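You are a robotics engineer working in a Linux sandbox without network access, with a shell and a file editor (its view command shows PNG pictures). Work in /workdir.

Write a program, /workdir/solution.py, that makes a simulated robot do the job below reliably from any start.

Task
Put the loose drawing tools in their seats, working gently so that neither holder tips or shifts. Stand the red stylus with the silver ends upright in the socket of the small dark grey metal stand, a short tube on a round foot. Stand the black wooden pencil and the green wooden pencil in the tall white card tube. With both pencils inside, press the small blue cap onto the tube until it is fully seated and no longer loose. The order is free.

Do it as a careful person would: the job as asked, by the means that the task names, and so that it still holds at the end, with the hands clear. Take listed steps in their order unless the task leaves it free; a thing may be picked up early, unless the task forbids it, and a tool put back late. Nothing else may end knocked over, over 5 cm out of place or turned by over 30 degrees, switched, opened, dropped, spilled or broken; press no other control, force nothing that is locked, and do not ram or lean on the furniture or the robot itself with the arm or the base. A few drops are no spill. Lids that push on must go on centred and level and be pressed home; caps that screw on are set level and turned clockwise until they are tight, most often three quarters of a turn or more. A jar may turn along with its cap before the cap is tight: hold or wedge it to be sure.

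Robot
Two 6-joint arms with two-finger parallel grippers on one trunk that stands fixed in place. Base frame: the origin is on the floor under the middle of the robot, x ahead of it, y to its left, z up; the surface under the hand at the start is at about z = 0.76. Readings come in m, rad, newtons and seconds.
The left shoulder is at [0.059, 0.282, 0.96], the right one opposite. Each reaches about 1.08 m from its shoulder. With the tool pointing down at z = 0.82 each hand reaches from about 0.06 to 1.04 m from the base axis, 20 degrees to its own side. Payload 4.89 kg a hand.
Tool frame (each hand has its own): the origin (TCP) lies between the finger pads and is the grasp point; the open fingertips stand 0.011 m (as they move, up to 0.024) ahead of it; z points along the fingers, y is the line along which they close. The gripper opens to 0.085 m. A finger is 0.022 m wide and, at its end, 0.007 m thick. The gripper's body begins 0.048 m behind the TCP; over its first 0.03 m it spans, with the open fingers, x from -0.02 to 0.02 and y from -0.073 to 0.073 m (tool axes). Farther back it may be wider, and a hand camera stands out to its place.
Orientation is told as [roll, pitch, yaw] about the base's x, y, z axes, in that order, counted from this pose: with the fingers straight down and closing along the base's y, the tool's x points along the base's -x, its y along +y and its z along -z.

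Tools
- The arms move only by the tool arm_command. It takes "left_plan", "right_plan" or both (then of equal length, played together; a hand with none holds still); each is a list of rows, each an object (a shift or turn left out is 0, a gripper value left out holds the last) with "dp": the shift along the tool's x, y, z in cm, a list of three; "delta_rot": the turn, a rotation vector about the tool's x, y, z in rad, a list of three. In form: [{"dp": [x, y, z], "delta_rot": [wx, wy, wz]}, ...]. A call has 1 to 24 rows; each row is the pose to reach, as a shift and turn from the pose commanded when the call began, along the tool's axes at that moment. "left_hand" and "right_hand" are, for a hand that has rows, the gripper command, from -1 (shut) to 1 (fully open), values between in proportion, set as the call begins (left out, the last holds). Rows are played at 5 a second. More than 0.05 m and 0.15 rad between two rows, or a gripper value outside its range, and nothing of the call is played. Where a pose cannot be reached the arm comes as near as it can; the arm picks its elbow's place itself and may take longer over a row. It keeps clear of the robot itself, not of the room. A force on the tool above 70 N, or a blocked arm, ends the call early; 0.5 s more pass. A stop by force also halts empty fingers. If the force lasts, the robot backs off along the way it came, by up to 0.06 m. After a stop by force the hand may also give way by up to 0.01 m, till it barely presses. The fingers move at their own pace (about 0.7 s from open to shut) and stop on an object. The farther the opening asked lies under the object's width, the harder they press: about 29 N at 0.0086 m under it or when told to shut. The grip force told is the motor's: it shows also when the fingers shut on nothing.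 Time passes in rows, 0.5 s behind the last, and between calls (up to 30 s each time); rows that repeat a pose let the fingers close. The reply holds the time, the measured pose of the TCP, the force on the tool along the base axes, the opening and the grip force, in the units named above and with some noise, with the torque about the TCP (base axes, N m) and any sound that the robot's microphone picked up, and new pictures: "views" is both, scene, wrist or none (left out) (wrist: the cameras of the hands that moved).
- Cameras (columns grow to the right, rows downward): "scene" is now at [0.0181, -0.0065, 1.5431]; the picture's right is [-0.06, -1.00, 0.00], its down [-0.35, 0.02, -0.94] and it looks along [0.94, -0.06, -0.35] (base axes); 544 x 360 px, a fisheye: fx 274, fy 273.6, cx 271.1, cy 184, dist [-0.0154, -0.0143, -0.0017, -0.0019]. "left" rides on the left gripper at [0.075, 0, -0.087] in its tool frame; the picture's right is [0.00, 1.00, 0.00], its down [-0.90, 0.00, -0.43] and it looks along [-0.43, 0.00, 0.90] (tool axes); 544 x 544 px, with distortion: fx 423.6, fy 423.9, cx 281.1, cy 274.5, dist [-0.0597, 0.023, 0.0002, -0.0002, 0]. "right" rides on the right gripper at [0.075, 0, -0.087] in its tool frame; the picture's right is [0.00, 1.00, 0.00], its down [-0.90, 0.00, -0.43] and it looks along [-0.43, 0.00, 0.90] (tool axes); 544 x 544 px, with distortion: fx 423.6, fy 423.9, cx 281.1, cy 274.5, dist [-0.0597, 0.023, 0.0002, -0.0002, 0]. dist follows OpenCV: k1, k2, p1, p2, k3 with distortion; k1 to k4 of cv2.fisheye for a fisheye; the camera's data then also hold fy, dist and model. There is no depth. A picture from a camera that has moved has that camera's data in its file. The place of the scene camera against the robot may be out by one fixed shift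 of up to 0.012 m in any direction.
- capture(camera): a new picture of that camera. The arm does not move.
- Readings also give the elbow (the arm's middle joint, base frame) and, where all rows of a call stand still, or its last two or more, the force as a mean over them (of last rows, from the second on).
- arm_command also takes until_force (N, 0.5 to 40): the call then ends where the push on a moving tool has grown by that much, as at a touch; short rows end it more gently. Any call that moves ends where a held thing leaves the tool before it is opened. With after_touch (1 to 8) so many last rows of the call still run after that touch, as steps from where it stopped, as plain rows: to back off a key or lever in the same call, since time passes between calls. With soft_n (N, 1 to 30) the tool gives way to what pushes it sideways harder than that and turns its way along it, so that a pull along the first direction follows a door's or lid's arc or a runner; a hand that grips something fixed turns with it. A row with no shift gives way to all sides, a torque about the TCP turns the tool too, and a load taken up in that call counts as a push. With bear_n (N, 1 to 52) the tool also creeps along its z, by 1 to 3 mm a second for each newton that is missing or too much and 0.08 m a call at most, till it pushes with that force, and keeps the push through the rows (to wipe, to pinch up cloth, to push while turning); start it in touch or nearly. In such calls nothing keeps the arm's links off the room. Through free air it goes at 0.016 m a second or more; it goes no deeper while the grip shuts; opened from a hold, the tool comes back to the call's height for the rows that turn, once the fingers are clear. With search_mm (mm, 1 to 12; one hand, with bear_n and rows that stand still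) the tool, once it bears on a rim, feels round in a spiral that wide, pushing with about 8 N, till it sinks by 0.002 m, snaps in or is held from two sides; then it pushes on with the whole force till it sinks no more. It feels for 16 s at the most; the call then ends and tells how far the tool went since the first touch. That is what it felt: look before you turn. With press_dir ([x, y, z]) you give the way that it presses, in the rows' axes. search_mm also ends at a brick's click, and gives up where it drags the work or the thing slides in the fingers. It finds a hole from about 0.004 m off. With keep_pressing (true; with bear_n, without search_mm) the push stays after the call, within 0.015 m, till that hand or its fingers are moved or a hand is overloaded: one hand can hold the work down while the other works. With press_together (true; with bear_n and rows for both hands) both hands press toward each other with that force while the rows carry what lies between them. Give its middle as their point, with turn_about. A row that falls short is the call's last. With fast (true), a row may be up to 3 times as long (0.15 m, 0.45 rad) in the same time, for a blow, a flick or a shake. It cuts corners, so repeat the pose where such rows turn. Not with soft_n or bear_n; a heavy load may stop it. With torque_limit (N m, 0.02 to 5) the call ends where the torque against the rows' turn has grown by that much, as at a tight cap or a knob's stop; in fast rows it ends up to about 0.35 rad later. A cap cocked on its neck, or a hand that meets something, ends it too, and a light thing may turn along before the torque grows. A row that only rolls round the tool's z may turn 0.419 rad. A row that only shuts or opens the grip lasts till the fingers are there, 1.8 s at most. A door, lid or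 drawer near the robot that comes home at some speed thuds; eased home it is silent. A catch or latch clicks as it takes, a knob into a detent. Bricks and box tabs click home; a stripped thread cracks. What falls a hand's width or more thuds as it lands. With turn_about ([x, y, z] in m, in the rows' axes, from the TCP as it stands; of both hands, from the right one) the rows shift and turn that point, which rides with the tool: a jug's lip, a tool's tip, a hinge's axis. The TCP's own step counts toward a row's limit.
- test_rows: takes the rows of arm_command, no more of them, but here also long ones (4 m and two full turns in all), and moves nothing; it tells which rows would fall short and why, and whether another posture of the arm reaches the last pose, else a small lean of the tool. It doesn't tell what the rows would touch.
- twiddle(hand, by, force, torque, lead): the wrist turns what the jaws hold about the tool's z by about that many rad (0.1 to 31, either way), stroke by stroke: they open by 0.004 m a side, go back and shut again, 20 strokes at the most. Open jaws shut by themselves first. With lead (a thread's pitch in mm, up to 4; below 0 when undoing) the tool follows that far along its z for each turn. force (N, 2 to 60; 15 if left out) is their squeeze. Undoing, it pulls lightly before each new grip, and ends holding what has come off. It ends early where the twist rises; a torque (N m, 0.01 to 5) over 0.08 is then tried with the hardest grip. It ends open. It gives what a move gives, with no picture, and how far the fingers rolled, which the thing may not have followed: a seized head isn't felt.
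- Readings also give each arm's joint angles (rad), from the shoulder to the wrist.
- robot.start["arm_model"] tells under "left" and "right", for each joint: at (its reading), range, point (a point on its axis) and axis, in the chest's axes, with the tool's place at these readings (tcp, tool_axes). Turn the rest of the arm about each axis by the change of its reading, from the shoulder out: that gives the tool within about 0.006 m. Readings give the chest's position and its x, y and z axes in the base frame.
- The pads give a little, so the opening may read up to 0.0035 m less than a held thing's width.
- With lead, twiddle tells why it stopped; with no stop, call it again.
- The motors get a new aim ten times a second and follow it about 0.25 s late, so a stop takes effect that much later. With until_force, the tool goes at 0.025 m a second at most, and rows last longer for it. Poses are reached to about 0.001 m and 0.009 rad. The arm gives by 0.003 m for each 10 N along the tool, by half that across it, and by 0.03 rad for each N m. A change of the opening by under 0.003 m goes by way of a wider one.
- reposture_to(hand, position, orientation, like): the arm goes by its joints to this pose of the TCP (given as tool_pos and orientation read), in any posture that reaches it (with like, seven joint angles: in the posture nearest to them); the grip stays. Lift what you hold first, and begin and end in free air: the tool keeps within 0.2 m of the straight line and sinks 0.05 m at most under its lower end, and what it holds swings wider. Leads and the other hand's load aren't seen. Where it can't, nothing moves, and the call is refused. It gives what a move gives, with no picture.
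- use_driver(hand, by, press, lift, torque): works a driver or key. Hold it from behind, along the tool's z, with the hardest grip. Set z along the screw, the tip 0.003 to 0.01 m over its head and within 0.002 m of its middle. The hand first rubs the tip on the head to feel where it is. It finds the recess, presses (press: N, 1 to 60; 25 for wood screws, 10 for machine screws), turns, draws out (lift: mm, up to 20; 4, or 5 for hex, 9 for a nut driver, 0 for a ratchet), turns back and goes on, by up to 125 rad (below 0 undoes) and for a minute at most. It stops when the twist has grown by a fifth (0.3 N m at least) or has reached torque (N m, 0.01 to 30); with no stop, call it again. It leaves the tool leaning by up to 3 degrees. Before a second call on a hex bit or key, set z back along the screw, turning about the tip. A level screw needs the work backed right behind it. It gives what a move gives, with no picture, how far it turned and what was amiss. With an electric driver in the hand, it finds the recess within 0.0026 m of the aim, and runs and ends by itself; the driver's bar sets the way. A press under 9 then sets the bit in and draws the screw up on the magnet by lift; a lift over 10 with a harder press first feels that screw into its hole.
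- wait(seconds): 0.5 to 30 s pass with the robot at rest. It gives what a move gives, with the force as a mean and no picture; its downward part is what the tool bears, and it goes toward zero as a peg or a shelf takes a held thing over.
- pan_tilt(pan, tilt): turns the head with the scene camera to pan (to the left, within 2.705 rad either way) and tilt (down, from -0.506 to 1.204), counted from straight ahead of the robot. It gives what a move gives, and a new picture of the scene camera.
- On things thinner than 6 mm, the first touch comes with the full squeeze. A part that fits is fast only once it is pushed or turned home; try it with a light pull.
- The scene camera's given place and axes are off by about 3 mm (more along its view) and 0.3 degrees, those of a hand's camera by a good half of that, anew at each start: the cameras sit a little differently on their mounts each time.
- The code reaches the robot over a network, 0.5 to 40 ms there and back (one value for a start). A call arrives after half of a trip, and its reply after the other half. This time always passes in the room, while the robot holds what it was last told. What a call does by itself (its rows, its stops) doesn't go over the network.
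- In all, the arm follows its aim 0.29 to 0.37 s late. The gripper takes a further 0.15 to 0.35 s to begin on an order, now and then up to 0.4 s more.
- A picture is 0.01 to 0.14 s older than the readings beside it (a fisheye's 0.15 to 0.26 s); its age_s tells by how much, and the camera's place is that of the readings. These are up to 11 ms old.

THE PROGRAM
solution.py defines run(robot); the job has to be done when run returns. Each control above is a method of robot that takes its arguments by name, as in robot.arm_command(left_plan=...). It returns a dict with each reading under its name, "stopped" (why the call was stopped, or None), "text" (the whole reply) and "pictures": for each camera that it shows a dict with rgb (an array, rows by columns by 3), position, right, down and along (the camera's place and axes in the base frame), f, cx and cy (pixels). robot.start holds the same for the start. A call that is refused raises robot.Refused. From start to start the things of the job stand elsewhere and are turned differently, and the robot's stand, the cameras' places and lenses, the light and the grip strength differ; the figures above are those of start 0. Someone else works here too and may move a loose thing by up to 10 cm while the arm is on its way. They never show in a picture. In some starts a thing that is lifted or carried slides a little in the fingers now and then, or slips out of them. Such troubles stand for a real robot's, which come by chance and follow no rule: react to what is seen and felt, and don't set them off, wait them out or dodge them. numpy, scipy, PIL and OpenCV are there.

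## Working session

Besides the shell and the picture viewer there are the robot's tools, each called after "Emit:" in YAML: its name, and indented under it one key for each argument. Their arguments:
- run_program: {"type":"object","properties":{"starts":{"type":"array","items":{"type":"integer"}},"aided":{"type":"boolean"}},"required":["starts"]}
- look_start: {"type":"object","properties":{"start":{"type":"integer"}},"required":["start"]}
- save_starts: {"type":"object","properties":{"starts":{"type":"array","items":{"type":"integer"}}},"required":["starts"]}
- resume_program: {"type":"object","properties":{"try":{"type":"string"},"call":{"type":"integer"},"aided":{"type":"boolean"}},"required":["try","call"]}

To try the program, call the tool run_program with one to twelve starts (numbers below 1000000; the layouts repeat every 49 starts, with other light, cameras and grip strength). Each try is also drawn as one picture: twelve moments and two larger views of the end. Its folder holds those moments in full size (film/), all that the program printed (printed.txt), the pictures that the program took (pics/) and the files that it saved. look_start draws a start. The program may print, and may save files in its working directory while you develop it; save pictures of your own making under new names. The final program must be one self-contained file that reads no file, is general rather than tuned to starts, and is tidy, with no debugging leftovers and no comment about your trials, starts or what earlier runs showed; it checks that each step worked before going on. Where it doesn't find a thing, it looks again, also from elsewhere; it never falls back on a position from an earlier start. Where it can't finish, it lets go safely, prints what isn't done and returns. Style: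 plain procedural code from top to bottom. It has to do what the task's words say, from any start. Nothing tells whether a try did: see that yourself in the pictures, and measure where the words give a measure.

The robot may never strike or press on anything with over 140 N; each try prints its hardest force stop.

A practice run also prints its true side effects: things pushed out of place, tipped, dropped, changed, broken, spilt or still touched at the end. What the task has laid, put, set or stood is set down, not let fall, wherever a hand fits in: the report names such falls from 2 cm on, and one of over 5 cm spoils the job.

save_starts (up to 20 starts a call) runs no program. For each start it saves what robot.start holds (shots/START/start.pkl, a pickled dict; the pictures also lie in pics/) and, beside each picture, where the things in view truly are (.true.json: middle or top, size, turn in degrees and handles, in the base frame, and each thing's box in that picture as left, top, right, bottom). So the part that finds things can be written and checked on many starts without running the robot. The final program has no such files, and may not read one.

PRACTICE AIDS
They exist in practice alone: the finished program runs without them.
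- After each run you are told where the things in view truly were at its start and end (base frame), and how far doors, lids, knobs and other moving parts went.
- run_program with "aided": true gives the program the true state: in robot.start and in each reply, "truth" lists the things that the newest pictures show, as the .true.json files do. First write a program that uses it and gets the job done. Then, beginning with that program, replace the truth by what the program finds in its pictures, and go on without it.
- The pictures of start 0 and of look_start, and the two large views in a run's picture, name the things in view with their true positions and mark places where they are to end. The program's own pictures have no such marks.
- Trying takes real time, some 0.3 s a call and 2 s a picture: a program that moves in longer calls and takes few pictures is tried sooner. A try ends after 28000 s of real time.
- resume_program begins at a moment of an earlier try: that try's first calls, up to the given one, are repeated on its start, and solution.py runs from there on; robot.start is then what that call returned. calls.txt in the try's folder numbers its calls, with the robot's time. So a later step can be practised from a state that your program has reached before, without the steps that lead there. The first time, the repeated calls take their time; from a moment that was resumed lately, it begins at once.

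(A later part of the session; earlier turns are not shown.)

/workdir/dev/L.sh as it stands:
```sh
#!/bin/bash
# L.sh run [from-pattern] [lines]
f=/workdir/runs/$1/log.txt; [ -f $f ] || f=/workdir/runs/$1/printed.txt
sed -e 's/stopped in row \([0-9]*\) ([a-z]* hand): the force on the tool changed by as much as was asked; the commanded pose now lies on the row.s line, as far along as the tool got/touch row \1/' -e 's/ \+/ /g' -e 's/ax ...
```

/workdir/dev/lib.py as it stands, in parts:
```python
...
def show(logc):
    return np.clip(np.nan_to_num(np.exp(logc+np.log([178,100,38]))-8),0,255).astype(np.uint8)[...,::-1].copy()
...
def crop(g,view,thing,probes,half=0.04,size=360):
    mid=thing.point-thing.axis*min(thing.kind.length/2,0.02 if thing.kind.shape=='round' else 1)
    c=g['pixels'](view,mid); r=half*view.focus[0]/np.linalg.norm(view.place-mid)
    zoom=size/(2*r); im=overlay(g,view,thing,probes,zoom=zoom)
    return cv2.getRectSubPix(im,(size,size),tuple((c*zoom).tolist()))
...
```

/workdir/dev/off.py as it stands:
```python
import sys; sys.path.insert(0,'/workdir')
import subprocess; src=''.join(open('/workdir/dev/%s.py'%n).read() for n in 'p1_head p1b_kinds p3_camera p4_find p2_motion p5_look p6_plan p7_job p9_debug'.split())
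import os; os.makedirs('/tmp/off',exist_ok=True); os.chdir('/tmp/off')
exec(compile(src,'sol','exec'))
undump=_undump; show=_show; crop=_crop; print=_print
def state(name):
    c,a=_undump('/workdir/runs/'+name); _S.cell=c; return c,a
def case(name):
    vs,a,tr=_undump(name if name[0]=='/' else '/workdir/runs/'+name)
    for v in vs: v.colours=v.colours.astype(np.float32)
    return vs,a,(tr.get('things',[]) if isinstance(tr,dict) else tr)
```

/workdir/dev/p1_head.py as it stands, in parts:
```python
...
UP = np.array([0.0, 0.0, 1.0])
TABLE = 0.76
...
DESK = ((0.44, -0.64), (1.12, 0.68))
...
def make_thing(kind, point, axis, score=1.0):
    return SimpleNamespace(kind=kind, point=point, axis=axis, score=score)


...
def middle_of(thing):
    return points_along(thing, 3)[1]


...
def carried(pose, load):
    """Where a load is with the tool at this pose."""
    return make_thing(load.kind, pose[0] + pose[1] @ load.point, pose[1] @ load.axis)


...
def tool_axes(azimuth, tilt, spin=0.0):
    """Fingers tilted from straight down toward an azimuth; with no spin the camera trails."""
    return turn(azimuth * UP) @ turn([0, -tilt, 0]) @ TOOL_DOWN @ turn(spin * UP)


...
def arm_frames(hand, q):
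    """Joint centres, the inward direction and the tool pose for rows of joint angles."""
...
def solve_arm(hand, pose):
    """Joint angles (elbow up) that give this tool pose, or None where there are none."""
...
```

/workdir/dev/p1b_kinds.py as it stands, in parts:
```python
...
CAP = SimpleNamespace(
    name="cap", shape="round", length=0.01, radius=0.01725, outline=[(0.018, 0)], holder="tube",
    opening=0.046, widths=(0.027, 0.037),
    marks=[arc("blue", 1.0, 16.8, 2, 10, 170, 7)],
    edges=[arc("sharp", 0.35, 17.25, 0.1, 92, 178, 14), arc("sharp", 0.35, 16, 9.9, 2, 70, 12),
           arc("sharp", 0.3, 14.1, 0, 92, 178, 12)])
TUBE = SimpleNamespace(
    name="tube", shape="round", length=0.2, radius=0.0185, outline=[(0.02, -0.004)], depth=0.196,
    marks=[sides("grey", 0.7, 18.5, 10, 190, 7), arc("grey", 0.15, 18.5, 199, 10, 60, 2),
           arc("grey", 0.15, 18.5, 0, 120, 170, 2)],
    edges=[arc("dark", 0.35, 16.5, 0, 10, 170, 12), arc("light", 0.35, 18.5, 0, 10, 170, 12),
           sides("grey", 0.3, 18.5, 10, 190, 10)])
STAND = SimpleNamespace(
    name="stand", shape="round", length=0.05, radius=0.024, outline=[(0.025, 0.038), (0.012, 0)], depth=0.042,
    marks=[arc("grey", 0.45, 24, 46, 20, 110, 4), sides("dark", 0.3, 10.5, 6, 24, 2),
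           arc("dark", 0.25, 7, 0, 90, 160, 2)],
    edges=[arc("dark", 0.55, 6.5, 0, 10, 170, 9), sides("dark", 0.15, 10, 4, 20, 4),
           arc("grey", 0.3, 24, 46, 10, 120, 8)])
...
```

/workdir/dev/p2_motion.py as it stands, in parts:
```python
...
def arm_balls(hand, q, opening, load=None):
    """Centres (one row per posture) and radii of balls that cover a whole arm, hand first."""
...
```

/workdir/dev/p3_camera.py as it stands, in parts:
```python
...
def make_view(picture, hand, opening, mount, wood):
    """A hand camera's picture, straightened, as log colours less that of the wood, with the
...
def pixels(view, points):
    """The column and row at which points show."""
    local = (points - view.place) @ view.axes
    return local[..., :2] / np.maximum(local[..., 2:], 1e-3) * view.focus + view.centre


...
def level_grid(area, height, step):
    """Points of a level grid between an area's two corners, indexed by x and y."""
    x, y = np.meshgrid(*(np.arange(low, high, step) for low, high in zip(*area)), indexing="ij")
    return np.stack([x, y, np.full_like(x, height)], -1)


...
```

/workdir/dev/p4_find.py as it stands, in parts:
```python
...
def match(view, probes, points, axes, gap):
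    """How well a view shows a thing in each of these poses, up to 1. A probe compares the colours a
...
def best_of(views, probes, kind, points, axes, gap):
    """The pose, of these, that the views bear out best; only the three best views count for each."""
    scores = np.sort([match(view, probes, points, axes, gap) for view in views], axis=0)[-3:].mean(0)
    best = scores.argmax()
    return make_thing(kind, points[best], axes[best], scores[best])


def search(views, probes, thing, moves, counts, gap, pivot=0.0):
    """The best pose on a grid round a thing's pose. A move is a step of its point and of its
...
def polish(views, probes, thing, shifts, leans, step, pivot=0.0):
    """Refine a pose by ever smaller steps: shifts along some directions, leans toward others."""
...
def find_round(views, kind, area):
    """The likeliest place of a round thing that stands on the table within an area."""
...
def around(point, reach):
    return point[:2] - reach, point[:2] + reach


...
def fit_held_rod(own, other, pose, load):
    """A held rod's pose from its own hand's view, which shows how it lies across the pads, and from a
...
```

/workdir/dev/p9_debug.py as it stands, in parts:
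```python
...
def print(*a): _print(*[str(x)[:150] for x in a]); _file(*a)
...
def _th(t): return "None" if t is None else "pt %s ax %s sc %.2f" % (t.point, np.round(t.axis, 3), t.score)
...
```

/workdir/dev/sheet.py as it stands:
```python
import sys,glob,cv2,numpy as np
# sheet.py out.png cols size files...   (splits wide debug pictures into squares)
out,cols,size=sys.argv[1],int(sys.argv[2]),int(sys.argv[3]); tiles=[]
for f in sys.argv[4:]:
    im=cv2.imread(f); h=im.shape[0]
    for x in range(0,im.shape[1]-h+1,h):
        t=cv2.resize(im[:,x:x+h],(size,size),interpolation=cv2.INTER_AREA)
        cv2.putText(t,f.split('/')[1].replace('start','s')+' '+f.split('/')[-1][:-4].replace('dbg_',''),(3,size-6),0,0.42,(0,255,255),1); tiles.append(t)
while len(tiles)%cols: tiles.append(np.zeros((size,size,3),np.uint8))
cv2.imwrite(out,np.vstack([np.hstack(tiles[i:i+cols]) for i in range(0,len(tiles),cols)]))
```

```bash
cd /workdir/dev && ls ../runs/030_start18 | grep state; for s in 15 17; do echo "== $s"; ./L.sh 030_start$s . 400 | grep -v "mouth\|stop: touch\|touch [lr]\|truth stylus\|truth card" | cut -c1-150 | head -42 | sed 's/ mid .*\]//' ; done
```

```text
state_151_stylus.gz
state_173_cap.gz
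state_30_black.gz
state_52_green.gz
state_77_cap.gz
== 15
[0 t=0] SURVEY
[30 t=52] find tube None mid None 5.2s
[30 t=52] find stand pt [ 0.84 -0.0325 0.81 ] sc 0.80 4.0s
[30 t=52] find black pencil pt [0.5544 0.4782 0.764 ] ax [-0.948 -0.317 0. ] sc 0.84 2.2s
[30 t=52] find green pencil pt [0.8463 0.3042 0.764 ] ax [-0.471 0.882 0. ] sc 0.84 2.0s
[30 t=52] find cap pt [ 0.622 -0.2519 0.77 ] sc 0.98 0.2s
[30 t=52] find stylus pt [ 0.6834 -0.0171 0.7645] ax [0.83 0.557 0. ] sc 0.85 2.0s
[30 t=52] surveyed 31s cpu, edge 0.528 {'left': array([ 0.0011, -0.0016, -0.0045, -0.0004, 0.0037, -0.0022, 0.0002, -0.0009, 0.001 ]), 'right': array(
[30 t=52] SEEK tube None
[30 t=52] SURVEY
[60 t=138] find tube None mid None 5.3s
[60 t=138] find stand pt [ 0.8404 -0.0323 0.81 ] sc 0.79 4.1s
[60 t=138] find black pencil pt [0.5545 0.4783 0.764 ] ax [-0.948 -0.317 0. ] sc 0.82 2.6s
[60 t=138] find green pencil pt [0.8459 0.3038 0.764 ] ax [-0.476 0.879 0. ] sc 0.84 2.7s
[60 t=138] find cap pt [ 0.6205 -0.251 0.77 ] sc 0.98 0.3s
[60 t=138] find stylus pt [ 0.6831 -0.0168 0.7645] ax [0.826 0.563 0. ] sc 0.84 2.2s
[60 t=138] surveyed 23s cpu, edge 0.527 {'left': array([ 0.0011, -0.0016, -0.0045, -0.0004, 0.0037, -0.0022, 0.0002, -0.0009, 0.001 ]), 'right': array
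Trouble: the tube is nowhere to be seen on the desk.
[60 t=138] SEEK tube None
[60 t=138] SURVEY
[90 t=213] find tube pt [ 0.9168 -0.1344 0.96 ] sc 0.55 5.4s
[90 t=213] find stand pt [ 0.8408 -0.0322 0.81 ] sc 0.92 4.8s
[90 t=213] find black pencil pt [0.554 0.4804 0.764 ] ax [-0.952 -0.305 0. ] sc 0.81 2.6s
[90 t=213] find green pencil pt [0.8467 0.3039 0.764 ] ax [-0.471 0.882 0. ] sc 0.78 2.4s
[90 t=213] find cap pt [ 0.6221 -0.2511 0.77 ] sc 0.95 0.2s
[90 t=213] find stylus pt [ 0.6841 -0.016 0.7645] ax [0.818 0.575 0. ] sc 0.83 2.2s
[90 t=213] surveyed 23s cpu, edge 0.527 {'left': array([ 0.0011, -0.0016, -0.0045, -0.0004, 0.0037, -0.0022, 0.0002, -0.0009, 0.001 ]), 'right': array
[90 t=213] PICK black pencil left [0.7128 0.5312 0.7849] z [ 0. 0. -1.] cost 1.49
[92 t=239] find black pencil pt [0.5541 0.4778 0.764 ] ax [-0.947 -0.32 0. ] sc 0.58 0.4s
 truth drawing pencil [0.634, 0.507, 0.764] yaw -162.0 tilt 0 [0.76, 0.768]
 truth drawing pencil [0.885, 0.231, 0.764] yaw 118.0 tilt 0 [0.76, 0.768]
[97 t=251] picked w=0.0074 pt [0.1669 0. 0.0201] ax [1. 0. 0.001] sc 1.00
[99 t=260] over [ 0.9026 -0.1203 1.1569] z [ 0.71 -0.71 -0. ] w 0.0074
[103 t=267] find tube pt [ 0.9168 -0.1341 0.96 ] sc 0.52 0.1s
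[103 t=267] held rod pt [ 0.9178 -0.1349 0.9883] ax [-0.002 -0.005 -1. ] sc 0.71 [ 1. -0.001
 truth drawing pencil [0.916, -0.134, 1.075] yaw 176.0 tilt 90 [0.989, 1.161]
 truth drawing pencil [0.885, 0.231, 0.764] yaw 118.0 tilt 0 [0.76, 0.768]
[106 t=279] let go at [ 0.9005 -0.1215 0.9735] F [0.2, 0.1, -0.7] w 0.0074
[113 t=299] erasers [[-0.002, -0.0115, -0.0]] tube pt [ 0.9166 -0.1338 0.96 ] sc 0.49
[113 t=299] CHECK pencil_is_in black pencil True None
[113 t=299] PICK green pencil left [0.9254 0.1566 0.7849] z [ 0. 0. -1.] cost 2.38
[116 t=306] find green pencil pt [0.8455 0.3062 0.764 ] ax [-0.472 0.881 0. ] sc 0.66 0.4s
== 17
[0 t=0] SURVEY
[30 t=52] find tube pt [ 0.8185 -0.3312 0.96 ] sc 0.73 5.0s
[30 t=52] find stand pt [0.6201 0.031 0.81 ] sc 0.67 4.1s
[30 t=52] find black pencil pt [0.6307 0.3377 0.764 ] ax [0.084 0.997 0. ] sc 0.70 2.5s
[30 t=52] find green pencil pt [1.043 0.111 0.764] ax [ 0.444 -0.896 0. ] sc 0.77 1.8s
[30 t=52] find cap pt [ 0.6192 -0.3001 0.77 ] sc 0.99 0.2s
[30 t=52] find stylus pt [ 0.9057 -0.0919 0.7645] ax [0.46 0.888 0. ] sc 0.85 2.2s
[30 t=52] surveyed 32s cpu, edge 0.526 {'left': array([ 0.0005, 0.0012, -0.0013, -0.0029, -0.0019, -0.0001, -0.0009, 0.0002, 0.001 ]), 'right': array(
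[30 t=52] PICK black pencil right [0.6168 0.1713 0.7849] z [ 0. 0. -1.] cost 1.67
[32 t=86] find black pencil pt [0.6285 0.3383 0.764 ] ax [0.071 0.997 0. ] sc 0.49 0.5s
 truth drawing pencil [0.623, 0.252, 0.764] yaw 85.0 tilt 0 [0.76, 0.768]
 truth drawing pencil [1.005, 0.188, 0.764] yaw -64.0 tilt 0 [0.76, 0.768]
[37 t=98] picked w=0.0075 pt [0.1664 0. 0.0198] ax [1. 0. 0.] sc 1.00
[38 t=98] stop: stopped in row 14 (right hand): the held thing left the tool; the commanded pose is now the measured one | heard: thud right [0.8622, 
Trouble: the right arm was stopped on its way (stopped in row 14 (right hand): the held thing left the tool).
[38 t=102] SEEK black pencil [ 0.8187 -0.0256 1.0649]
[40 t=107] find black pencil None mid None 0.9s
 truth drawing pencil [0.832, 0.086, 0.764] yaw 23.0 tilt 54 [0.758, 0.769]
 truth drawing pencil [1.005, 0.188, 0.764] yaw -64.0 tilt 0 [0.76, 0.768]
[42 t=112] find black pencil pt [0.9102 0.1227 0.764 ] ax [0.915 0.403 0. ] sc 0.73 0.9s
 truth drawing pencil [0.832, 0.086, 0.764] yaw 23.0 tilt 54 [0.758, 0.769]
 truth drawing pencil [1.005, 0.188, 0.764] yaw -64.0 tilt 0 [0.76, 0.768]
[42 t=112] PICK black pencil left [0.7574 0.0555 0.7849] z [ 0. 0. -1.] cost 2.26
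[47 t=127] find black pencil pt [0.9104 0.1212 0.764 ] ax [0.917 0.4 0. ] sc 0.67 0.5s
 truth drawing pencil [0.832, 0.086, 0.764] yaw 23.0 tilt 54 [0.758, 0.769]
 truth drawing pencil [1.005, 0.188, 0.764] yaw -64.0 tilt 0 [0.76, 0.768]
[52 t=139] picked w=0.0076 pt [0.1659 0. 0.0193] ax [ 1. 0. -0.003] sc 1.00
[54 t=146] over [ 0.8046 -0.3172 1.1559] z [ 0.71 -0.71 0. ] w 0.0076
[57 t=150] find tube pt [ 0.8186 -0.3312 0.96 ] sc 0.63 0.1s
[57 t=150] held rod pt [ 0.8223 -0.3306 0.9897] ax [ 0.011 -0.008 -1. ] sc 0.57 [1. 0.002 0
 truth drawing pencil [0.821, -0.331, 1.077] yaw -35.0 tilt 90 [0.991, 1.163]
 truth drawing pencil [1.005, 0.188, 0.764] yaw -64.0 tilt 0 [0.76, 0.768]
[62 t=163] let go at [ 0.8038 -0.3185 0.9737] F [-0.4, -0.8, -0.2] w 0.0076
[69 t=183] erasers [[0.0005, -0.0115, -0.0]] tube pt [ 0.8181 -0.3305 0.96 ] sc 0.59
[69 t=183] CHECK pencil_is_in black pencil True None
[69 t=183] PICK green pencil left [1.005 0.1899 0.7872] z [ 0.27 -0.21 -0.94] cost 3.09
[72 t=192] find green pencil pt [1.0498 0.0975 0.764 ] ax [ 0.44 -0.898 0. ] sc 0.43 0.4s
 truth drawing pencil [0.819, -0.338, 0.85] yaw 94.0 tilt 90 [0.764, 0.936]
 truth drawing pencil [1.005, 0.188, 0.764] yaw -64.0 tilt 0 [0.76, 0.768]
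Trouble: the green pencil isn't where it was seen before.
[72 t=192] SEEK green pencil [1.0048 0.1881 0.764 ]
[74 t=196] find green pencil pt [1.0431 0.1116 0.764 ] ax [ 0.442 -0.897 0. ] sc 0.75 0.8s
```

```bash
cd /workdir && ls runs/030_start17/pics | sed -n '1,6p;40,60p' | tr '\n' ' '; ls dev/*.pkl /tmp/*.pkl cache* dev/cache* 2>/dev/null | head; cat dev/t_cache.py dev/t_find.py; du -sh runs
```

```text
000_left.json 000_left.png 000_right.json 000_right.png 000_scene.json 000_scene.png 054_right.png 061_left.json 061_left.png 072_right.json 072_right.png 073_left.json 073_left.png 088_right.json 088_right.png 092_left.json 092_left.png 094_left.json 094_left.png 097_left.json 097_left.png 099_left.json 099_left.png 101_left.json 101_left.png 104_left.json 104_left.png cache:
010_start0.pkl
010_start1.pkl
010_start10.pkl
010_start11.pkl
010_start12.pkl
010_start2.pkl
010_start3.pkl
010_start4.pkl
010_start5.pkl
from lib import *
g=load_code('p1_head.py','p1b_kinds.py','p3_camera.py'); globals().update(g)
np.set_printoptions(suppress=True,linewidth=200)
for run in sys.argv[1:]:
    t=time.time(); m=calibrate(raw_views(g,run))
    print(run,np.round(1000*m['left'],1),np.round(1000*m['right'],1),round(time.time()-t),flush=True)
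    pickle.dump(m,open('/workdir/cache/'+os.path.basename(run)+'.pkl','wb'))
from lib import *
g=load_code('p1_head.py','p1b_kinds.py','p3_camera.py','p4_find.py'); globals().update(g)
np.set_printoptions(suppress=True,linewidth=200,precision=1)
for run in sys.argv[1:]:
    views=load_views(g,run); T=true_things(run); out=[]; t0=time.time()
    for n in ('tube','stand'):
        th=find_round(views,KINDS[n],DESK); out.append('%s %.2f %s'%(n,th.score,1000*(th.point-T[n][0])[:2]))
    t1=time.time(); M=mosaic(views); t2=time.time()
    th=find_round([M],CAP,DESK); out.append('cap %.2f %s'%(th.score,1000*(th.point-T['cap'][0])[:2]))
    for n in ('stylus','black pencil','green pencil'):
        th=find_rod(M,KINDS[n],DESK); mid=th.point-th.axis*th.kind.length/2
        c,y=T['stylus'] if n=='stylus' else min(T['pencils'],key=lambda p:np.linalg.norm(p[0]-mid))
        out.append('%s %.2f %s %.1f'%(n[:5],th.score,1000*np.array([(mid-c)@th.axis,(mid-c)@np.cross(UP,th.axis)]),np.degrees((bearing(th.axis)-y+np.pi)%(2*np.pi)-np.pi)))
    print(start_of(run),' | '.join(out),'| t %.1f %.1f %.1f'%(t1-t0,t2-t1,time.time()-t2),flush=True)
834M	runs
```

```bash
cd /workdir && cat dev/lib.py | head -74; python3 dev/sheet.py /tmp/s.png 3 440 runs/030_start17/pics/092_left.png runs/030_start15/pics/0{09,11,22,24,26}_*.png 2>&1 | tail -1; ls runs/030_start15/pics | grep png | sed -n 1,20p | tr '\n' ' '
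```

```text
import glob, json, os, pickle, re, sys, time
import numpy as np, cv2
def load_code(*parts):
    g={'DEBUG':False}
    for p in parts: exec(compile(open('/workdir/dev/'+p).read(),p,'exec'),g)
    return g
def load_pic(path):
    d=json.load(open(path[:-4]+'.json')); d['rgb']=cv2.imread(path)[...,::-1].copy(); return d
def survey_files(run):
    return [f for f in sorted(glob.glob(run+'/pics/*.png')) if not os.path.basename(f).startswith('000') and 'scene' not in f][:12]
def hand_of(f): return 'left' if 'left' in os.path.basename(f) else 'right'
def show(logc):
    return np.clip(np.nan_to_num(np.exp(logc+np.log([178,100,38]))-8),0,255).astype(np.uint8)[...,::-1].copy()
def load_views(g,run):
    m=pickle.load(open('/workdir/cache/'+os.path.basename(run)+'.pkl','rb'))
    return raw_views(g,run,m)
def raw_views(g,run,m=None):
    views=[g['make_view'](load_pic(f),hand_of(f),0.085,m[hand_of(f)] if m else np.zeros(9),0) for f in survey_files(run)]
    for h in ('left','right'):
        w=np.median([g['wood_colour'](v) for v in views if v.hand==h],0)
        for v in views:
            if v.hand==h: v.colours-=w
    return views
def start_of(run): return int(run.rstrip('/').split('start')[-1])
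def truth(run):
    out={}
    for f in glob.glob('/workdir/shots/%d/pics/*.true.json'%(start_of(run)%49)):
        d=json.load(open(f))
        for t in (d if isinstance(d,list) else d.get('things',d)):
            out[json.dumps({k:v for k,v in t.items() if 'box' not in k})]=t
    return list(out.values())
def true_things(run):
    """name -> (centre, yaw)"""
    T={}; pens=[]
    for t in truth(run):
        n=t['name']
        if n=='drawing pencil':
            if not any(np.allclose(t['centre'],p[0]) for p in pens): pens.append((np.array(t['centre']),np.radians(t['yaw'])))
        elif n=='stylus': T['stylus']=(np.array(t['centre']),np.radians(t['yaw'])+np.pi)
        elif n=='blue cap': T['cap']=(np.array(t['centre']),0)
        elif n=='stylus stand' and 'top' in t: T['stand']=(np.array(t['top']),0)
        elif n=='pencil tube': T['tube']=(np.array(t['top']),0)
    T['pencils']=pens
    return T
COL=dict(k=(0,0,0),g=(0,160,0),r=(0,0,220),b=(255,0,0),c=(200,200,0),m=(200,0,200),o=(0,150,255))
class Plot:
    def __init__(s,xr,yr,w=640,h=420,dx=None,dy=None):
        s.xr,s.yr,s.w,s.h=xr,yr,w,h; s.im=np.full((h,w,3),255,np.uint8)
        for x in np.arange(np.ceil(xr[0]/dx)*dx,xr[1],dx):
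            p=s.px(x,0); cv2.line(s.im,(p[0],0),(p[0],h),(215,215,215)); cv2.putText(s.im,'%g'%round(x,3),(p[0]+2,h-4),0,0.35,(0,0,0))
        for y in np.arange(np.ceil(yr[0]/dy)*dy,yr[1],dy):
            p=s.px(0,y); cv2.line(s.im,(0,p[1]),(w,p[1]),(215,215,215)); cv2.putText(s.im,'%g'%round(y,3),(2,p[1]-2),0,0.35,(0,0,0))
    def px(s,x,y): return int((x-s.xr[0])/(s.xr[1]-s.xr[0])*s.w),int((s.yr[1]-y)/(s.yr[1]-s.yr[0])*s.h)
    def dots(s,x,y,c,r=1):
        for a,b in zip(x,y):
            if np.isfinite(a+b): cv2.circle(s.im,s.px(a,b),r,COL[c],-1)
    def line(s,x,y,c):
        cv2.polylines(s.im,[np.array([s.px(a,b) for a,b in zip(x,y) if np.isfinite(a+b)],np.int32)],False,COL[c] if isinstance(c,str) else c)

def overlay(g,view,thing,probes,im=None,zoom=1,col=(0,255,0)):
    if im is None: im=cv2.resize(show(view.colours),None,fx=zoom,fy=zoom,interpolation=cv2.INTER_CUBIC)
    ray=view.place-thing.point; a=np.cross(thing.axis,ray+1e-6); a/=np.linalg.norm(a)
    F=np.array([a,np.cross(a,thing.axis),-thing.axis])
    for n,w,e,o in probes:
        for m in (1,-1):
            for p in g['pixels'](view,thing.point+(e*[m,1,1])@F):
                if np.abs(p).max()<5000: cv2.circle(im,tuple(np.round(((p+0.5)*zoom-0.5)*4).astype(int).tolist()),4,col,-1,cv2.LINE_AA,2)
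    return im
def crop(g,view,thing,probes,half=0.04,size=360):
    mid=thing.point-thing.axis*min(thing.kind.length/2,0.02 if thing.kind.shape=='round' else 1)
    c=g['pixels'](view,mid); r=half*view.focus[0]/np.linalg.norm(view.place-mid)
    zoom=size/(2*r); im=overlay(g,view,thing,probes,zoom=zoom)
    return cv2.getRectSubPix(im,(size,size),tuple((c*zoom).tolist()))
ALL=('p1_head.py','p1b_kinds.py','p3_camera.py','p4_find.py','p2_motion.py','p5_look.py','p6_plan.py','p7_job.py')
AttributeError: 'NoneType' object has no attribute 'shape'
000_left.png 000_right.png 000_scene.png 004_left.png 006_left.png 009_left.png 011_left.png 014_left.png 016_left.png 019_left.png 023_right.png 025_right.png 028_right.png 030_right.png 033_right.png 035_right.png 038_right.png 042_left.png 045_left.png 047_left.png 
```

```bash
cd /workdir/dev && cat >> off.py <<'E'
import glob, json
def load_pic(path):
    d=json.load(open(path[:-4]+'.json')); d['rgb']=cv2.imread(path)[...,::-1].copy(); return d
def first_state(run):
    f=min(glob.glob('/workdir/runs/%s/state_*.gz'%run),key=lambda f:int(f.split('state_')[1].split('_')[0])); return state(f[14:])[0]
def view_of(cell,f,opening=0.085):
    h='left' if 'left' in os.path.basename(f) else 'right'
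    return make_view(load_pic(f),h,opening,cell.mounts[h],cell.wood[h])
def svy(run,k=0):
    cell=first_state(run)
    fs=[f for f in sorted(glob.glob('/workdir/runs/%s/pics/*.png'%run)) if not os.path.basename(f).startswith('000') and 'scene' not in f][14*k:14*k+14]
    return cell,[view_of(cell,f) for f in fs]
E
cat > /tmp/t.py <<'E'
exec(open('/workdir/dev/off.py').read())
cell,V=svy('030_start15')
t=make_thing(TUBE,np.array([0.915,-0.133,0.96]),UP)
ims=[]
for v in V:
    s=match(v,TUBE.marks,t.point[None],UP[None],0.003)[0]; s6=match(v,TUBE.marks,t.point[None],UP[None],0.006)[0]; e=match(v,TUBE.edges,t.point[None],UP[None],0.001)[0]
    p=pixels(v,middle_of(t))
    print(v.hand,'%.2f %.2f %.2f'%(s,s6,e),np.round(p))
    if (p>0).all() and (p<544).all(): ims.append(cv2.resize(show(v.colours),(330,330),interpolation=cv2.INTER_AREA))
print(_th(find_round(V,TUBE,DESK)))
v=view_of(first_state('030_start17'),'/workdir/runs/030_start17/pics/092_left.png',0.028)
ims.append(cv2.resize(show(v.colours),(330,330),interpolation=cv2.INTER_AREA))
while len(ims)%4: ims.append(0*ims[0])
cv2.imwrite('/tmp/s.png',np.vstack([np.hstack(ims[i:i+4]) for i in range(0,len(ims),4)]))
E
python3 /tmp/t.py
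```

```text
left 0.00 0.00 0.00 [-284.  344.]
left 0.00 0.00 0.00 [-350.  -79.]
left 0.00 0.00 0.00 [-18. 505.]
left 0.00 0.00 0.00 [ 11. 456.]
left 0.08 0.08 0.01 [116. 548.]
left 0.00 0.00 0.00 [ -36. -159.]
left 0.00 0.00 0.00 [ 541. -191.]
right 0.00 0.00 0.00 [588. 384.]
right 0.20 0.25 0.01 [561. 109.]
right 0.25 0.28 -0.23 [408. 370.]
right 0.40 0.45 -0.06 [299. 457.]
right 0.48 0.44 0.18 [220. 391.]
right 0.12 0.12 0.00 [595. 108.]
right 0.27 0.29 0.01 [275. -43.]
pt [ 0.6231 -0.253   0.96  ] ax [0. 0. 1.] sc 0.24
```

View /tmp/s.png

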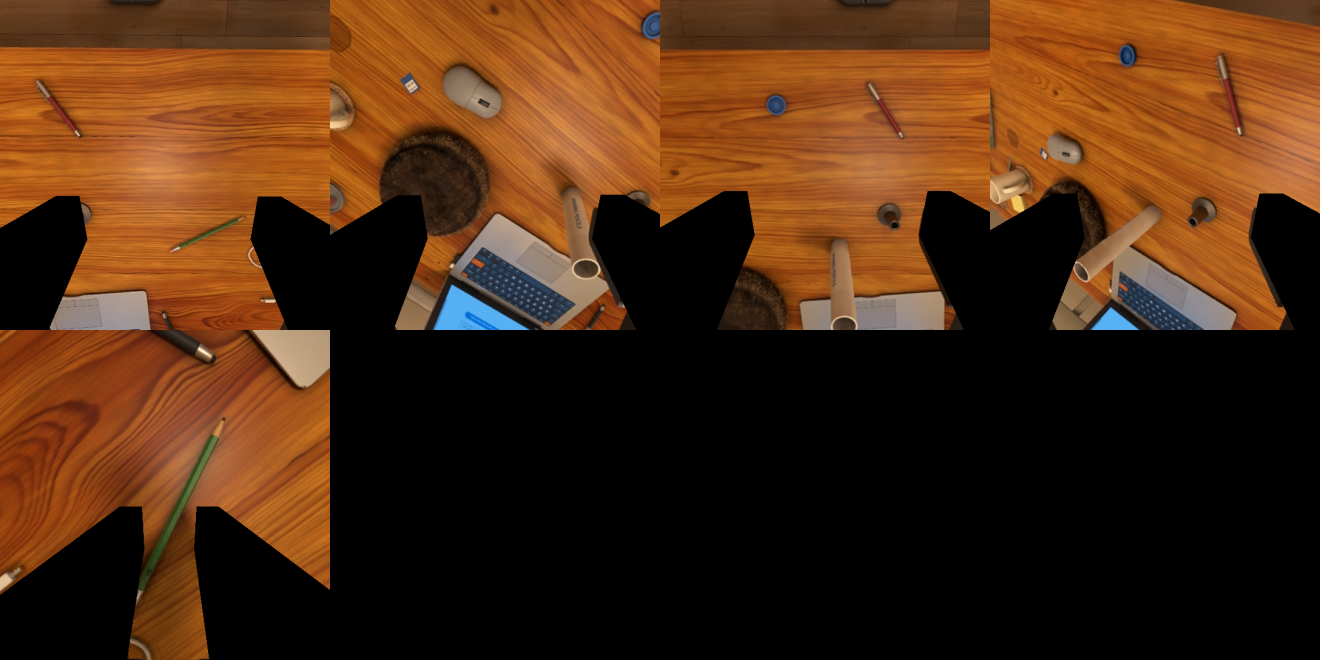

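```bash
cd /workdir/dev && cat > /tmp/t.py <<'E'
exec(open('/workdir/dev/off.py').read())
import re
def cands(views,kind,marks,K=5):
    step=0.006
    points=level_grid(DESK,TABLE+kind.length,step).reshape(-1,3); axes=np.tile(UP,(len(points),1))
    scores=np.sort([match(v,marks,points,axes,step) for v in views],axis=0)[-3:].mean(0); out=[]
    for _ in range(K):
        p=points[scores.argmax()]; s0=scores.max(); scores[np.linalg.norm(points-p,axis=1)<0.03]=-9
        t=search(views,kind.edges,make_thing(kind,p,UP),np.eye(6)[:2]*0.001,[14,14],0.001)
        t=polish(views,kind.edges,t,np.eye(3)[:2],[],0.0007)
        out.append((t.point,s0,t.score,best_of(views,marks,kind,t.point[None],UP[None],0.003).score))
    return out
for run,k in [('030_start%d'%s,0) for s in range(9,19)]+[('030_start15',1),('030_start15',2)]:
    cell,V=svy(run,k); log=open('/workdir/runs/%s/log.txt'%run).read()
    for kind,n in ((TUBE,'card tube'),(STAND,'stylus stand')):
        m=re.search(r'truth %s \[(.*?)\]'%n,log); T=np.array(m.group(1).split(','),float)
        C=cands(V,kind,kind.marks)
        print(run[4:],k,kind.name,' '.join(('*' if np.linalg.norm((p-T)[:2])<0.006 else '')+'%.2f/%.2f/%.2f'%(a,b,c) for p,a,b,c in C),flush=True)
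E
python3 /tmp/t.py
```

```text
start9 0 tube *0.74/0.64/0.74 0.40/0.01/0.20 0.24/0.05/0.20 0.19/0.00/0.01 0.18/0.01/0.10
start9 0 stand *0.83/0.70/0.73 0.42/0.12/0.16 0.35/0.07/0.18 0.30/0.06/0.11 0.29/0.08/0.02
start10 0 tube *0.68/0.37/0.62 0.41/0.01/0.14 0.20/0.06/0.21 0.19/0.01/0.04 0.19/0.03/0.20
start10 0 stand *0.91/0.76/0.82 0.50/0.14/0.22 0.41/0.17/0.18 0.34/0.07/0.26 0.34/0.08/0.03
start11 0 tube *0.80/0.54/0.78 0.34/0.00/0.19 0.22/0.02/0.19 0.21/0.02/0.06 0.20/0.03/0.20
start11 0 stand *0.88/0.79/0.83 0.49/0.12/0.29 0.47/0.15/0.33 0.34/0.07/0.21 0.33/0.05/0.08
start12 0 tube *0.71/0.68/0.69 0.46/0.01/0.31 0.28/0.02/0.29 0.18/0.01/0.19 0.18/0.00/0.02
start12 0 stand *0.88/0.81/0.84 0.48/0.09/0.22 0.39/0.08/0.13 0.37/0.13/0.21 0.35/0.10/0.13
start13 0 tube *0.74/0.51/0.74 0.35/0.02/0.27 0.22/0.01/0.07 0.22/0.01/0.00 0.18/0.00/0.00
start13 0 stand *0.87/0.63/0.62 0.54/0.18/0.31 0.44/0.15/0.28 0.39/0.08/0.19 0.32/0.09/0.19
start14 0 tube *0.76/0.53/0.75 0.35/0.00/0.19 0.32/0.03/0.33 0.21/0.03/0.29 0.19/0.02/0.09
start14 0 stand *0.88/0.82/0.84 0.52/0.04/0.01 0.51/0.15/0.35 0.39/0.17/0.27 0.33/0.06/0.16
start15 0 tube 0.46/0.01/0.24 *0.40/0.38/0.42 0.16/0.01/0.08 0.14/0.01/0.10 0.13/0.00/0.04
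start15 0 stand *0.89/0.78/0.80 0.49/0.12/0.16 0.42/0.12/0.18 0.38/0.05/0.21 0.34/0.09/0.18
start16 0 tube *0.84/0.42/0.80 0.44/0.01/0.16 0.29/0.08/0.37 0.29/0.03/0.17 0.16/0.01/0.06
start16 0 stand *0.90/0.78/0.82 0.51/0.10/0.10 0.49/0.07/0.25 0.42/0.10/0.29 0.35/0.04/0.06
start17 0 tube *0.73/0.63/0.73 0.40/0.00/0.14 0.30/0.01/0.19 0.22/0.02/0.13 0.21/0.01/0.00
start17 0 stand *0.86/0.67/0.67 0.43/0.04/0.30 0.33/0.10/0.13 0.31/0.02/0.00 0.30/0.04/0.05
start18 0 tube *0.67/0.35/0.66 0.40/0.01/0.33 0.24/0.02/0.12 0.22/0.01/0.05 0.19/0.02/0.18
start18 0 stand *0.91/0.84/0.85 0.44/0.14/0.18 0.30/0.06/0.18 0.30/0.07/0.08 0.27/0.06/0.13
start15 1 tube 0.44/0.02/0.32 *0.36/0.32/0.38 0.16/0.03/0.20 0.15/0.01/0.00 0.15/0.01/0.04
start15 1 stand *0.92/0.77/0.79 0.44/0.16/0.20 0.39/0.13/0.22 0.29/0.05/0.14 0.26/0.11/0.13
start15 2 tube *0.57/0.32/0.55 0.33/0.01/0.15 0.20/0.04/0.13 0.17/0.01/0.03 0.17/0.01/0.09
start15 2 stand *0.90/0.82/0.92 0.47/0.19/0.24 0.34/0.09/0.16 0.31/0.12/0.18 0.30/0.12/0.25
```

```bash
cd /workdir/dev && ./L.sh 030_start12 "^.187 t" 30 | cut -c1-170; ls ../runs/030_start12/pics | grep png | tail -6; cat > /tmp/t.py <<'E'
exec(open('/workdir/dev/off.py').read())
cell=first_state('030_start12')
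fs=sorted(glob.glob('/workdir/runs/030_start12/pics/*.png'))[-7:]
t=make_thing(CAP,np.array([0.784,-0.046,0.77]),UP); ims=[]
for f in fs:
    v=view_of(cell,f,0.046); p=pixels(v,t.point)
    if (p>0).all() and (p<544).all():
        r=find_round([v],CAP,around(t.point,0.05)); print(f[-14:],_th(r),match(v,CAP.edges,r.point[None],UP[None],0.0003),match(v,CAP.marks,t.point[None],UP[None],0.003)); ims.append(crop(v,r,CAP.edges,0.06,300))
cv2.imwrite('/tmp/s.png',np.hstack(ims))
E
python3 /tmp/t.py
```

```text
[187 t=484] find cap None mid None 0.0s
 truth blue cap [0.784, -0.046, 0.765] yaw 42.0 tilt 180 [0.76, 0.77]
Trouble: the cap isn't where it was seen before.
[187 t=484] SEEK cap [ 0.7835 -0.0446 0.765 ]
[189 t=487] find cap pt [ 0.7835 -0.0453 0.77 ] sc 0.89 mid [ 0.7835 -0.0453 0.765 ] 0.1s
 truth blue cap [0.784, -0.046, 0.765] yaw 42.0 tilt 180 [0.76, 0.77]
[189 t=487] PICK cap right [ 0.7835 -0.0453 0.7893] z [ 0. 0. -1.] cost 0.79
[191 t=492] find cap pt [ 0.7835 -0.0451 0.77 ] sc 0.92 mid [ 0.7835 -0.0451 0.765 ] 0.0s
 truth blue cap [0.784, -0.046, 0.765] yaw 42.0 tilt 180 [0.76, 0.77]
[197 t=498] stop: touch row 22 | heard: None right [0.7841, -0.0476, 0.7816] F [0.0, 0.3, 2.0] w 0.0462
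[197 t=503] touch right z shift -0.0002 -> -0.0002 eye 0.0010
[201 t=510] picked w=0.0296 pt [0.0005 0. 0.0194] ax [ 0. 0. -1.] sc 1.00
[201 t=510] LAY cap right [ 0.6865 -0. 0.7894]
[204 t=520] let go at [ 0.688 -0.0005 0.7894] F [-0.1, 0.7, 1.0] w 0.0296
[207 t=525] SEEK cap [ 0.686 -0. 0.765]
[209 t=529] find cap pt [ 0.6876 -0.0018 0.77 ] sc 0.84 mid [ 0.6876 -0.0018 0.765 ] 0.1s
 truth blue cap [0.688, -0.002, 0.765] yaw 43.0 tilt 180 [0.76, 0.77]
[209 t=529] PICK cap left [0.682 0.008 0.783] z [ 0.43 -0.75 -0.5 ] cost 1.21
[213 t=542] find cap pt [ 0.6885 -0.0027 0.77 ] sc 0.95 mid [ 0.6885 -0.0027 0.765 ] 0.1s
 truth blue cap [0.688, -0.002, 0.765] yaw 43.0 tilt 180 [0.76, 0.77]
[215 t=545] stop: stopped in row 17 (left hand): the arm was blocked (forearm on something outside); the commanded pose is now the measured one | heard: None left [0.6837
Trouble: the fingertips came to rest 16 mm over the table.
Not seated: cap.
[217 t=557] end
222_right.png
224_right.png
226_right.png
228_right.png
247_right.png
252_left.png
/208_right.png pt [ 0.7205 -0.0947  0.77  ] ax [0. 0. 1.] sc 0.00 [0.0338] [0.]
/222_right.png pt [ 0.7837 -0.0447  0.77  ] ax [0. 0. 1.] sc 0.92 [0.5114] [0.9007]
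/224_right.png pt [ 0.7887 -0.0453  0.77  ] ax [0. 0. 1.] sc 0.32 [0.3556] [0.9201]
/226_right.png pt [ 0.7837 -0.0453  0.77  ] ax [0. 0. 1.] sc 0.89 [0.5485] [0.8865]
/228_right.png pt [ 0.7888 -0.0452  0.77  ] ax [0. 0. 1.] sc 0.36 [0.3669] [0.9228]
/247_right.png pt [ 0.7218 -0.0994  0.77  ] ax [0. 0. 1.] sc 0.00 [0.0732] [0.]
s/252_left.png pt [ 0.728  -0.0868  0.77  ] ax [0. 0. 1.] sc 0.00 [0.0447] [0.]
```

View /tmp/s.png

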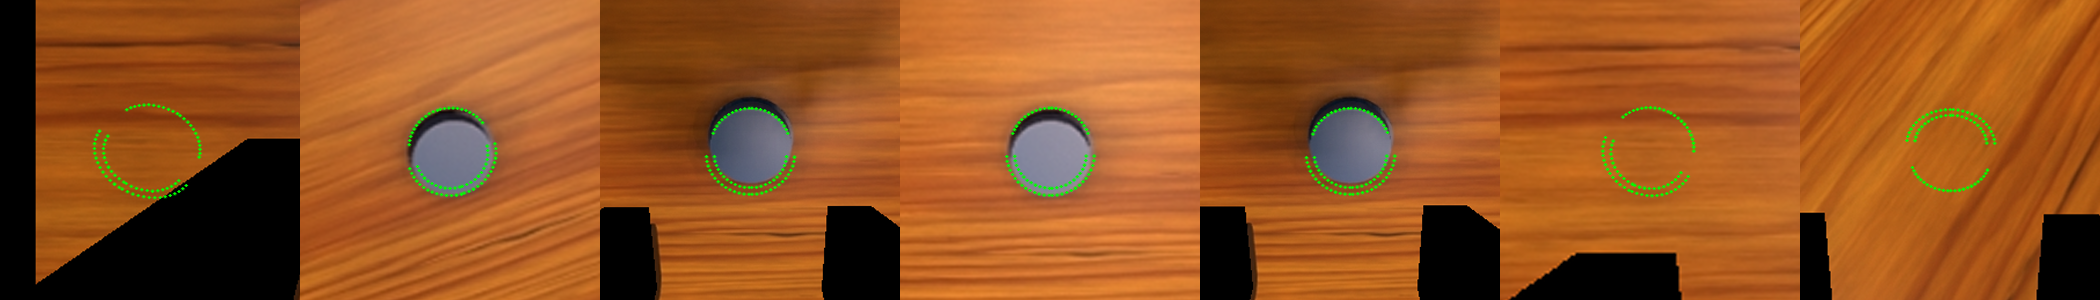

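```bash
cd /workdir/dev && grep "^.215" ../runs/030_start12/log.txt | cut -c1-330; tail -5 ../runs/030_start12/moves.txt; cat > /tmp/t.py <<'E'
exec(open('/workdir/dev/off.py').read())
cell,_=state('030_start12/state_150_cap.gz')
print(cell.desk_edge,{k:v.point for k,v in cell.things.items()})
for hand,p,az in (('left',[0.682,0.008,0.783+0.016],-60),('left',[0.6656,0.1486,0.783],-120),('left',[0.7313,0.1157,0.783],-60),('left',[0.6411,0.0489,0.783],-60)):
    pose=(np.array(p),tool_axes(np.radians(az),np.radians(60),np.pi)); q=solve_arm(hand,pose); a=arm_frames(hand,q)
    print(q,'elbow',a.elbow[0],'wrist',a.wrist[0],'knuckle',a.knuckle[0],'link',a.link[0])
    c,r=arm_balls(hand,q,0.046); h=c[0,:,2]-r-TABLE; print(np.round(h[12:],3))
E
python3 /tmp/t.py
```

```text
[215 t=545]    stop: stopped in row 17 (left hand): the arm was blocked (forearm on something outside); the commanded pose is now the measured one | heard: None left [0.6837, 0.0082, 0.7967] F [0.6, 0.3, 0.9] w 0.0461
[215 t=549]   park left
210 right 24 pos [ 0.4199 -0.7007  1.2013] err [-0.1 -0.7  1.3] rot 0.004 F [-0.2, 0.4, 0.2] w 0.0851  travel
212 left 30 pos [0.6822 0.0073 0.8514] err [ 0.2 -0.7 -1.6] rot 0.005 F [0.1, 0.3, 0.0] w 0.0461  travel
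214 left 9 pos [0.6838 0.0073 0.7948] err [ 0.9  0.2 -0.2] rot 0.005 F [0.0, 0.0, -0.2] w 0.0461  glide
215 left 19 pos [0.6851 0.0082 0.7966] err [0. 0. 0.] rot 0.000 F [0.6, 0.3, 0.9] w 0.0461 STOP glide
217 left 31 pos [0.4198 0.6994 1.1997] err [-0.2 -0.6 -0.3] rot 0.001 F [0.4, 0.5, -1.1] w 0.0461  travel
0.526 {'tube': array([ 0.8703, -0.2231,  0.96  ]), 'stand': array([ 0.9045, -0.0227,  0.81  ]), 'stylus': array([ 0.9055, -0.0255,  0.773 ])}
[0.1803 0.9379 1.8362 3.6165 0.8497 2.6094] elbow [0.3971 0.3585 1.2114] wrist [0.5358 0.3333 0.8454] knuckle [0.5772 0.1895 0.92  ] link [ 0.6549 -0.1194  0.7462]
[0.033 0.041 0.049 0.052 0.033 0.041 0.049 0.052 0.136 0.13  0.024 0.034 0.054 0.069 0.084 0.099 0.114 0.127 0.115 0.085 0.055 0.025 0.037 0.037 0.037 0.037 0.037 0.033 0.074 0.115 0.155 0.196 0.237
 0.277 0.318 0.359 0.399 0.381 0.381 0.381 0.388 0.352 0.317 0.281 0.245 0.209 0.173 0.137]
[-0.0624  0.8943  1.3772  1.5077  0.7648  0.6456] elbow [0.3908 0.4407 1.2261] wrist [0.69   0.4593 0.9732] knuckle [0.7704 0.3301 0.904 ] link [ 0.7208  0.045  -0.6917]
[0.017 0.025 0.033 0.036 0.017 0.025 0.033 0.036 0.12  0.114 0.008 0.018 0.038 0.053 0.068 0.083 0.098 0.11  0.099 0.127 0.154 0.182 0.165 0.165 0.165 0.165 0.165 0.161 0.189 0.217 0.245 0.274 0.302
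 0.33  0.358 0.386 0.414 0.396 0.396 0.396 0.403 0.365 0.327 0.289 0.251 0.213 0.175 0.137]
[-0.0198  0.9536  1.8212  3.4712  0.7099  2.4049] elbow [0.4065 0.4269 1.206 ] wrist [0.5472 0.4297 0.8399] knuckle [0.6265 0.2972 0.904 ] link [0.767  0.0152 0.6415]
[0.017 0.025 0.033 0.036 0.017 0.025 0.033 0.036 0.12  0.114 0.008 0.018 0.038 0.053 0.068 0.083 0.098 0.111 0.099 0.073 0.048 0.022 0.032 0.032 0.032 0.032 0.032 0.028 0.069 0.109 0.15  0.191 0.231
 0.272 0.313 0.353 0.394 0.376 0.376 0.376 0.383 0.348 0.313 0.278 0.242 0.207 0.172 0.137]
[0.1144 0.9272 1.9952 3.7234 0.8014 2.5483] elbow [0.3978 0.3812 1.215 ] wrist [0.4825 0.3715 0.8322] knuckle [0.5363 0.2304 0.904 ] link [ 0.6915 -0.0794  0.718 ]
[0.017 0.025 0.033 0.036 0.017 0.025 0.033 0.036 0.12  0.114 0.008 0.018 0.038 0.053 0.068 0.083 0.098 0.11  0.099 0.07  0.042 0.013 0.024 0.024 0.024 0.024 0.024 0.02  0.063 0.105 0.148 0.19  0.233
 0.275 0.318 0.36  0.403 0.385 0.385 0.385 0.392 0.356 0.319 0.283 0.246 0.21  0.173 0.137]
```

```bash
cd /workdir && ls runs/030_start12/film | tr '\n' ' '; python3 - <<'E'
import cv2,numpy as np,glob
a=cv2.imread('/workdir/runs/030_start12/dbg_map30.png'); a=cv2.resize(a,None,fx=0.55,fy=0.55,interpolation=cv2.INTER_AREA)
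b=cv2.imread('/workdir/runs/030_start12/pics/000_scene.png')
f=sorted(glob.glob('/workdir/runs/030_start12/film/*.png'))
c=cv2.imread(f[11]); print(f[11],c.shape)
H=374
r=lambda im: cv2.resize(im,(int(im.shape[1]*H/im.shape[0]),H),interpolation=cv2.INTER_AREA)
cv2.imwrite('/tmp/s.png',np.hstack([r(a),r(b),r(c)]))
E
```

```text
00_0s.png 01_26s.png 02_45s.png 03_99s.png 04_126s.png 05_156s.png 06_195s.png 07_241s.png 08_309s.png 09_386s.png 10_453s.png 11_557s.png /workdir/runs/030_start12/film/11_557s.png (400, 640, 3)
```

View /tmp/s.png

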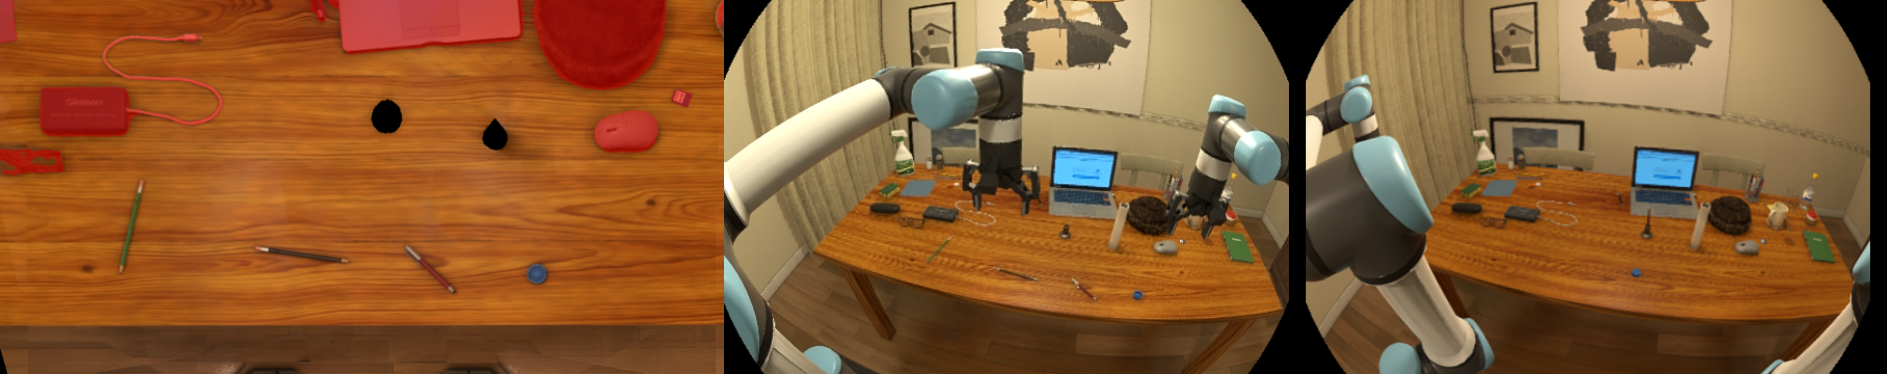

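```bash
cd /workdir/dev && ./L.sh 030_start9 "PICK green" 200 | grep -B8 -A3 "can't bring" | cut -c1-230; ls ../runs/030_start9 | grep "case\|dbg" | tr '\n' ' '; cat > /tmp/t.py <<'E'
exec(open('/workdir/dev/off.py').read())
f=sorted(glob.glob('/workdir/runs/030_start9/case_*_rod.gz'),key=lambda f:int(f.split('case_')[1].split('_')[0]))[1]
(own,other),(pose,load),tr=case(f); r=fit_held_rod(own,other,pose,load); n=carried(pose,load)
r0=make_thing(r.kind,r.point+((n.point-r.point)@r.axis)*r.axis,r.axis)
for d in np.arange(-30,31,3):
    p=(r0.point+d/1000*r.axis)[None]
    print(d,[[round(float(match(v,[e],p,r.axis[None],0.0015)[0]),2) for e in r.kind.edges] for v in (own,other)])
cv2.imwrite('/tmp/s.png',np.hstack([crop(v,r0,[],0.12,500) for v in (own,other)]))
E
python3 /tmp/t.py
```

```text
[72 t=186] PICK green pencil left [0.8733 0.2084 0.7849] z [ 0. 0. -1.] cost 3.25
[74 t=191] find green pencil pt [0.7217 0.2839 0.764 ] ax [-0.896 0.444 0. ] sc 0.61 mid [0.7988 0.2457 0.764 ] 0.4s
 truth drawing pencil [0.889, -0.261, 0.85] yaw -96.0 tilt 87 [0.764, 0.936]
 truth drawing pencil [0.798, 0.245, 0.764] yaw 154.0 tilt 0 [0.76, 0.768]
[78 t=195] stop: touch row 15 | heard: None left [0.8703, 0.2092, 0.7839] F [-0.6, -0.2, -0.1] w 0.0276
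[78 t=199] touch left z shift -0.0002 -> -0.0004 eye -0.0007
[81 t=205] picked w=0.0079 pt [ 0.1678 -0. 0.0199] ax [ 1. -0. 0.] sc 1.00
Trouble: the left hand can't bring the green pencil to its holder as it holds it.
[81 t=205] LAY green pencil left [ 0.6552 -0.0001 0.7839]
[85 t=220] let go at [ 0.6553 -0.0013 0.7838] F [0.5, -0.5, 0.3] w 0.0079
[88 t=226] SEEK green pencil [ 0.737 -0. 0.764]
case_111_rod.gz case_137_cap.gz case_197_rod.gz case_63_rod.gz dbg_01_rod.png dbg_02_erasers.png dbg_03_rod.png dbg_04_erasers.png dbg_05_cap.png dbg_06_rod.png dbg_map30.png -30 [[0.4, 0.0, 0.0], [0.64, -0.06, 0.01]]
-27 [[0.38, 0.0, 0.0], [0.66, 0.04, -0.01]]
-24 [[0.38, 0.07, 0.0], [0.67, 0.03, 0.0]]
-21 [[0.4, 0.06, 0.0], [0.67, 0.03, -0.01]]
-18 [[0.4, -0.0, 0.0], [0.67, 0.03, 0.0]]
-15 [[0.38, -0.07, 0.0], [0.68, 0.0, 0.0]]
-12 [[0.38, -0.02, 0.0], [0.68, -0.01, -0.0]]
-9 [[0.4, -0.04, 0.0], [0.68, -0.02, 0.0]]
-6 [[0.4, -0.04, 0.0], [0.68, -0.03, -0.01]]
-3 [[0.38, -0.02, 0.0], [0.69, -0.02, 0.0]]
0 [[0.38, 0.02, 0.0], [0.69, 0.03, 0.01]]
3 [[0.38, -0.03, 0.0], [0.69, -0.06, -0.03]]
6 [[0.36, -0.07, 0.0], [0.69, -0.05, -0.0]]
9 [[0.34, -0.04, 0.0], [0.69, 0.0, -0.01]]
12 [[0.32, -0.0, 0.0], [0.69, -0.01, -0.06]]
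15 [[0.31, 0.05, 0.0], [0.68, -0.01, -0.0]]
18 [[0.29, -0.09, 0.0], [0.68, 0.0, -0.05]]
21 [[0.27, -0.01, 0.0], [0.67, -0.0, -0.04]]
24 [[0.25, -0.01, 0.0], [0.66, -0.01, 0.02]]
27 [[0.25, -0.0, 0.0], [0.66, -0.0, 0.13]]
30 [[0.23, -0.01, 0.0], [0.64, -0.01, -0.13]]
```

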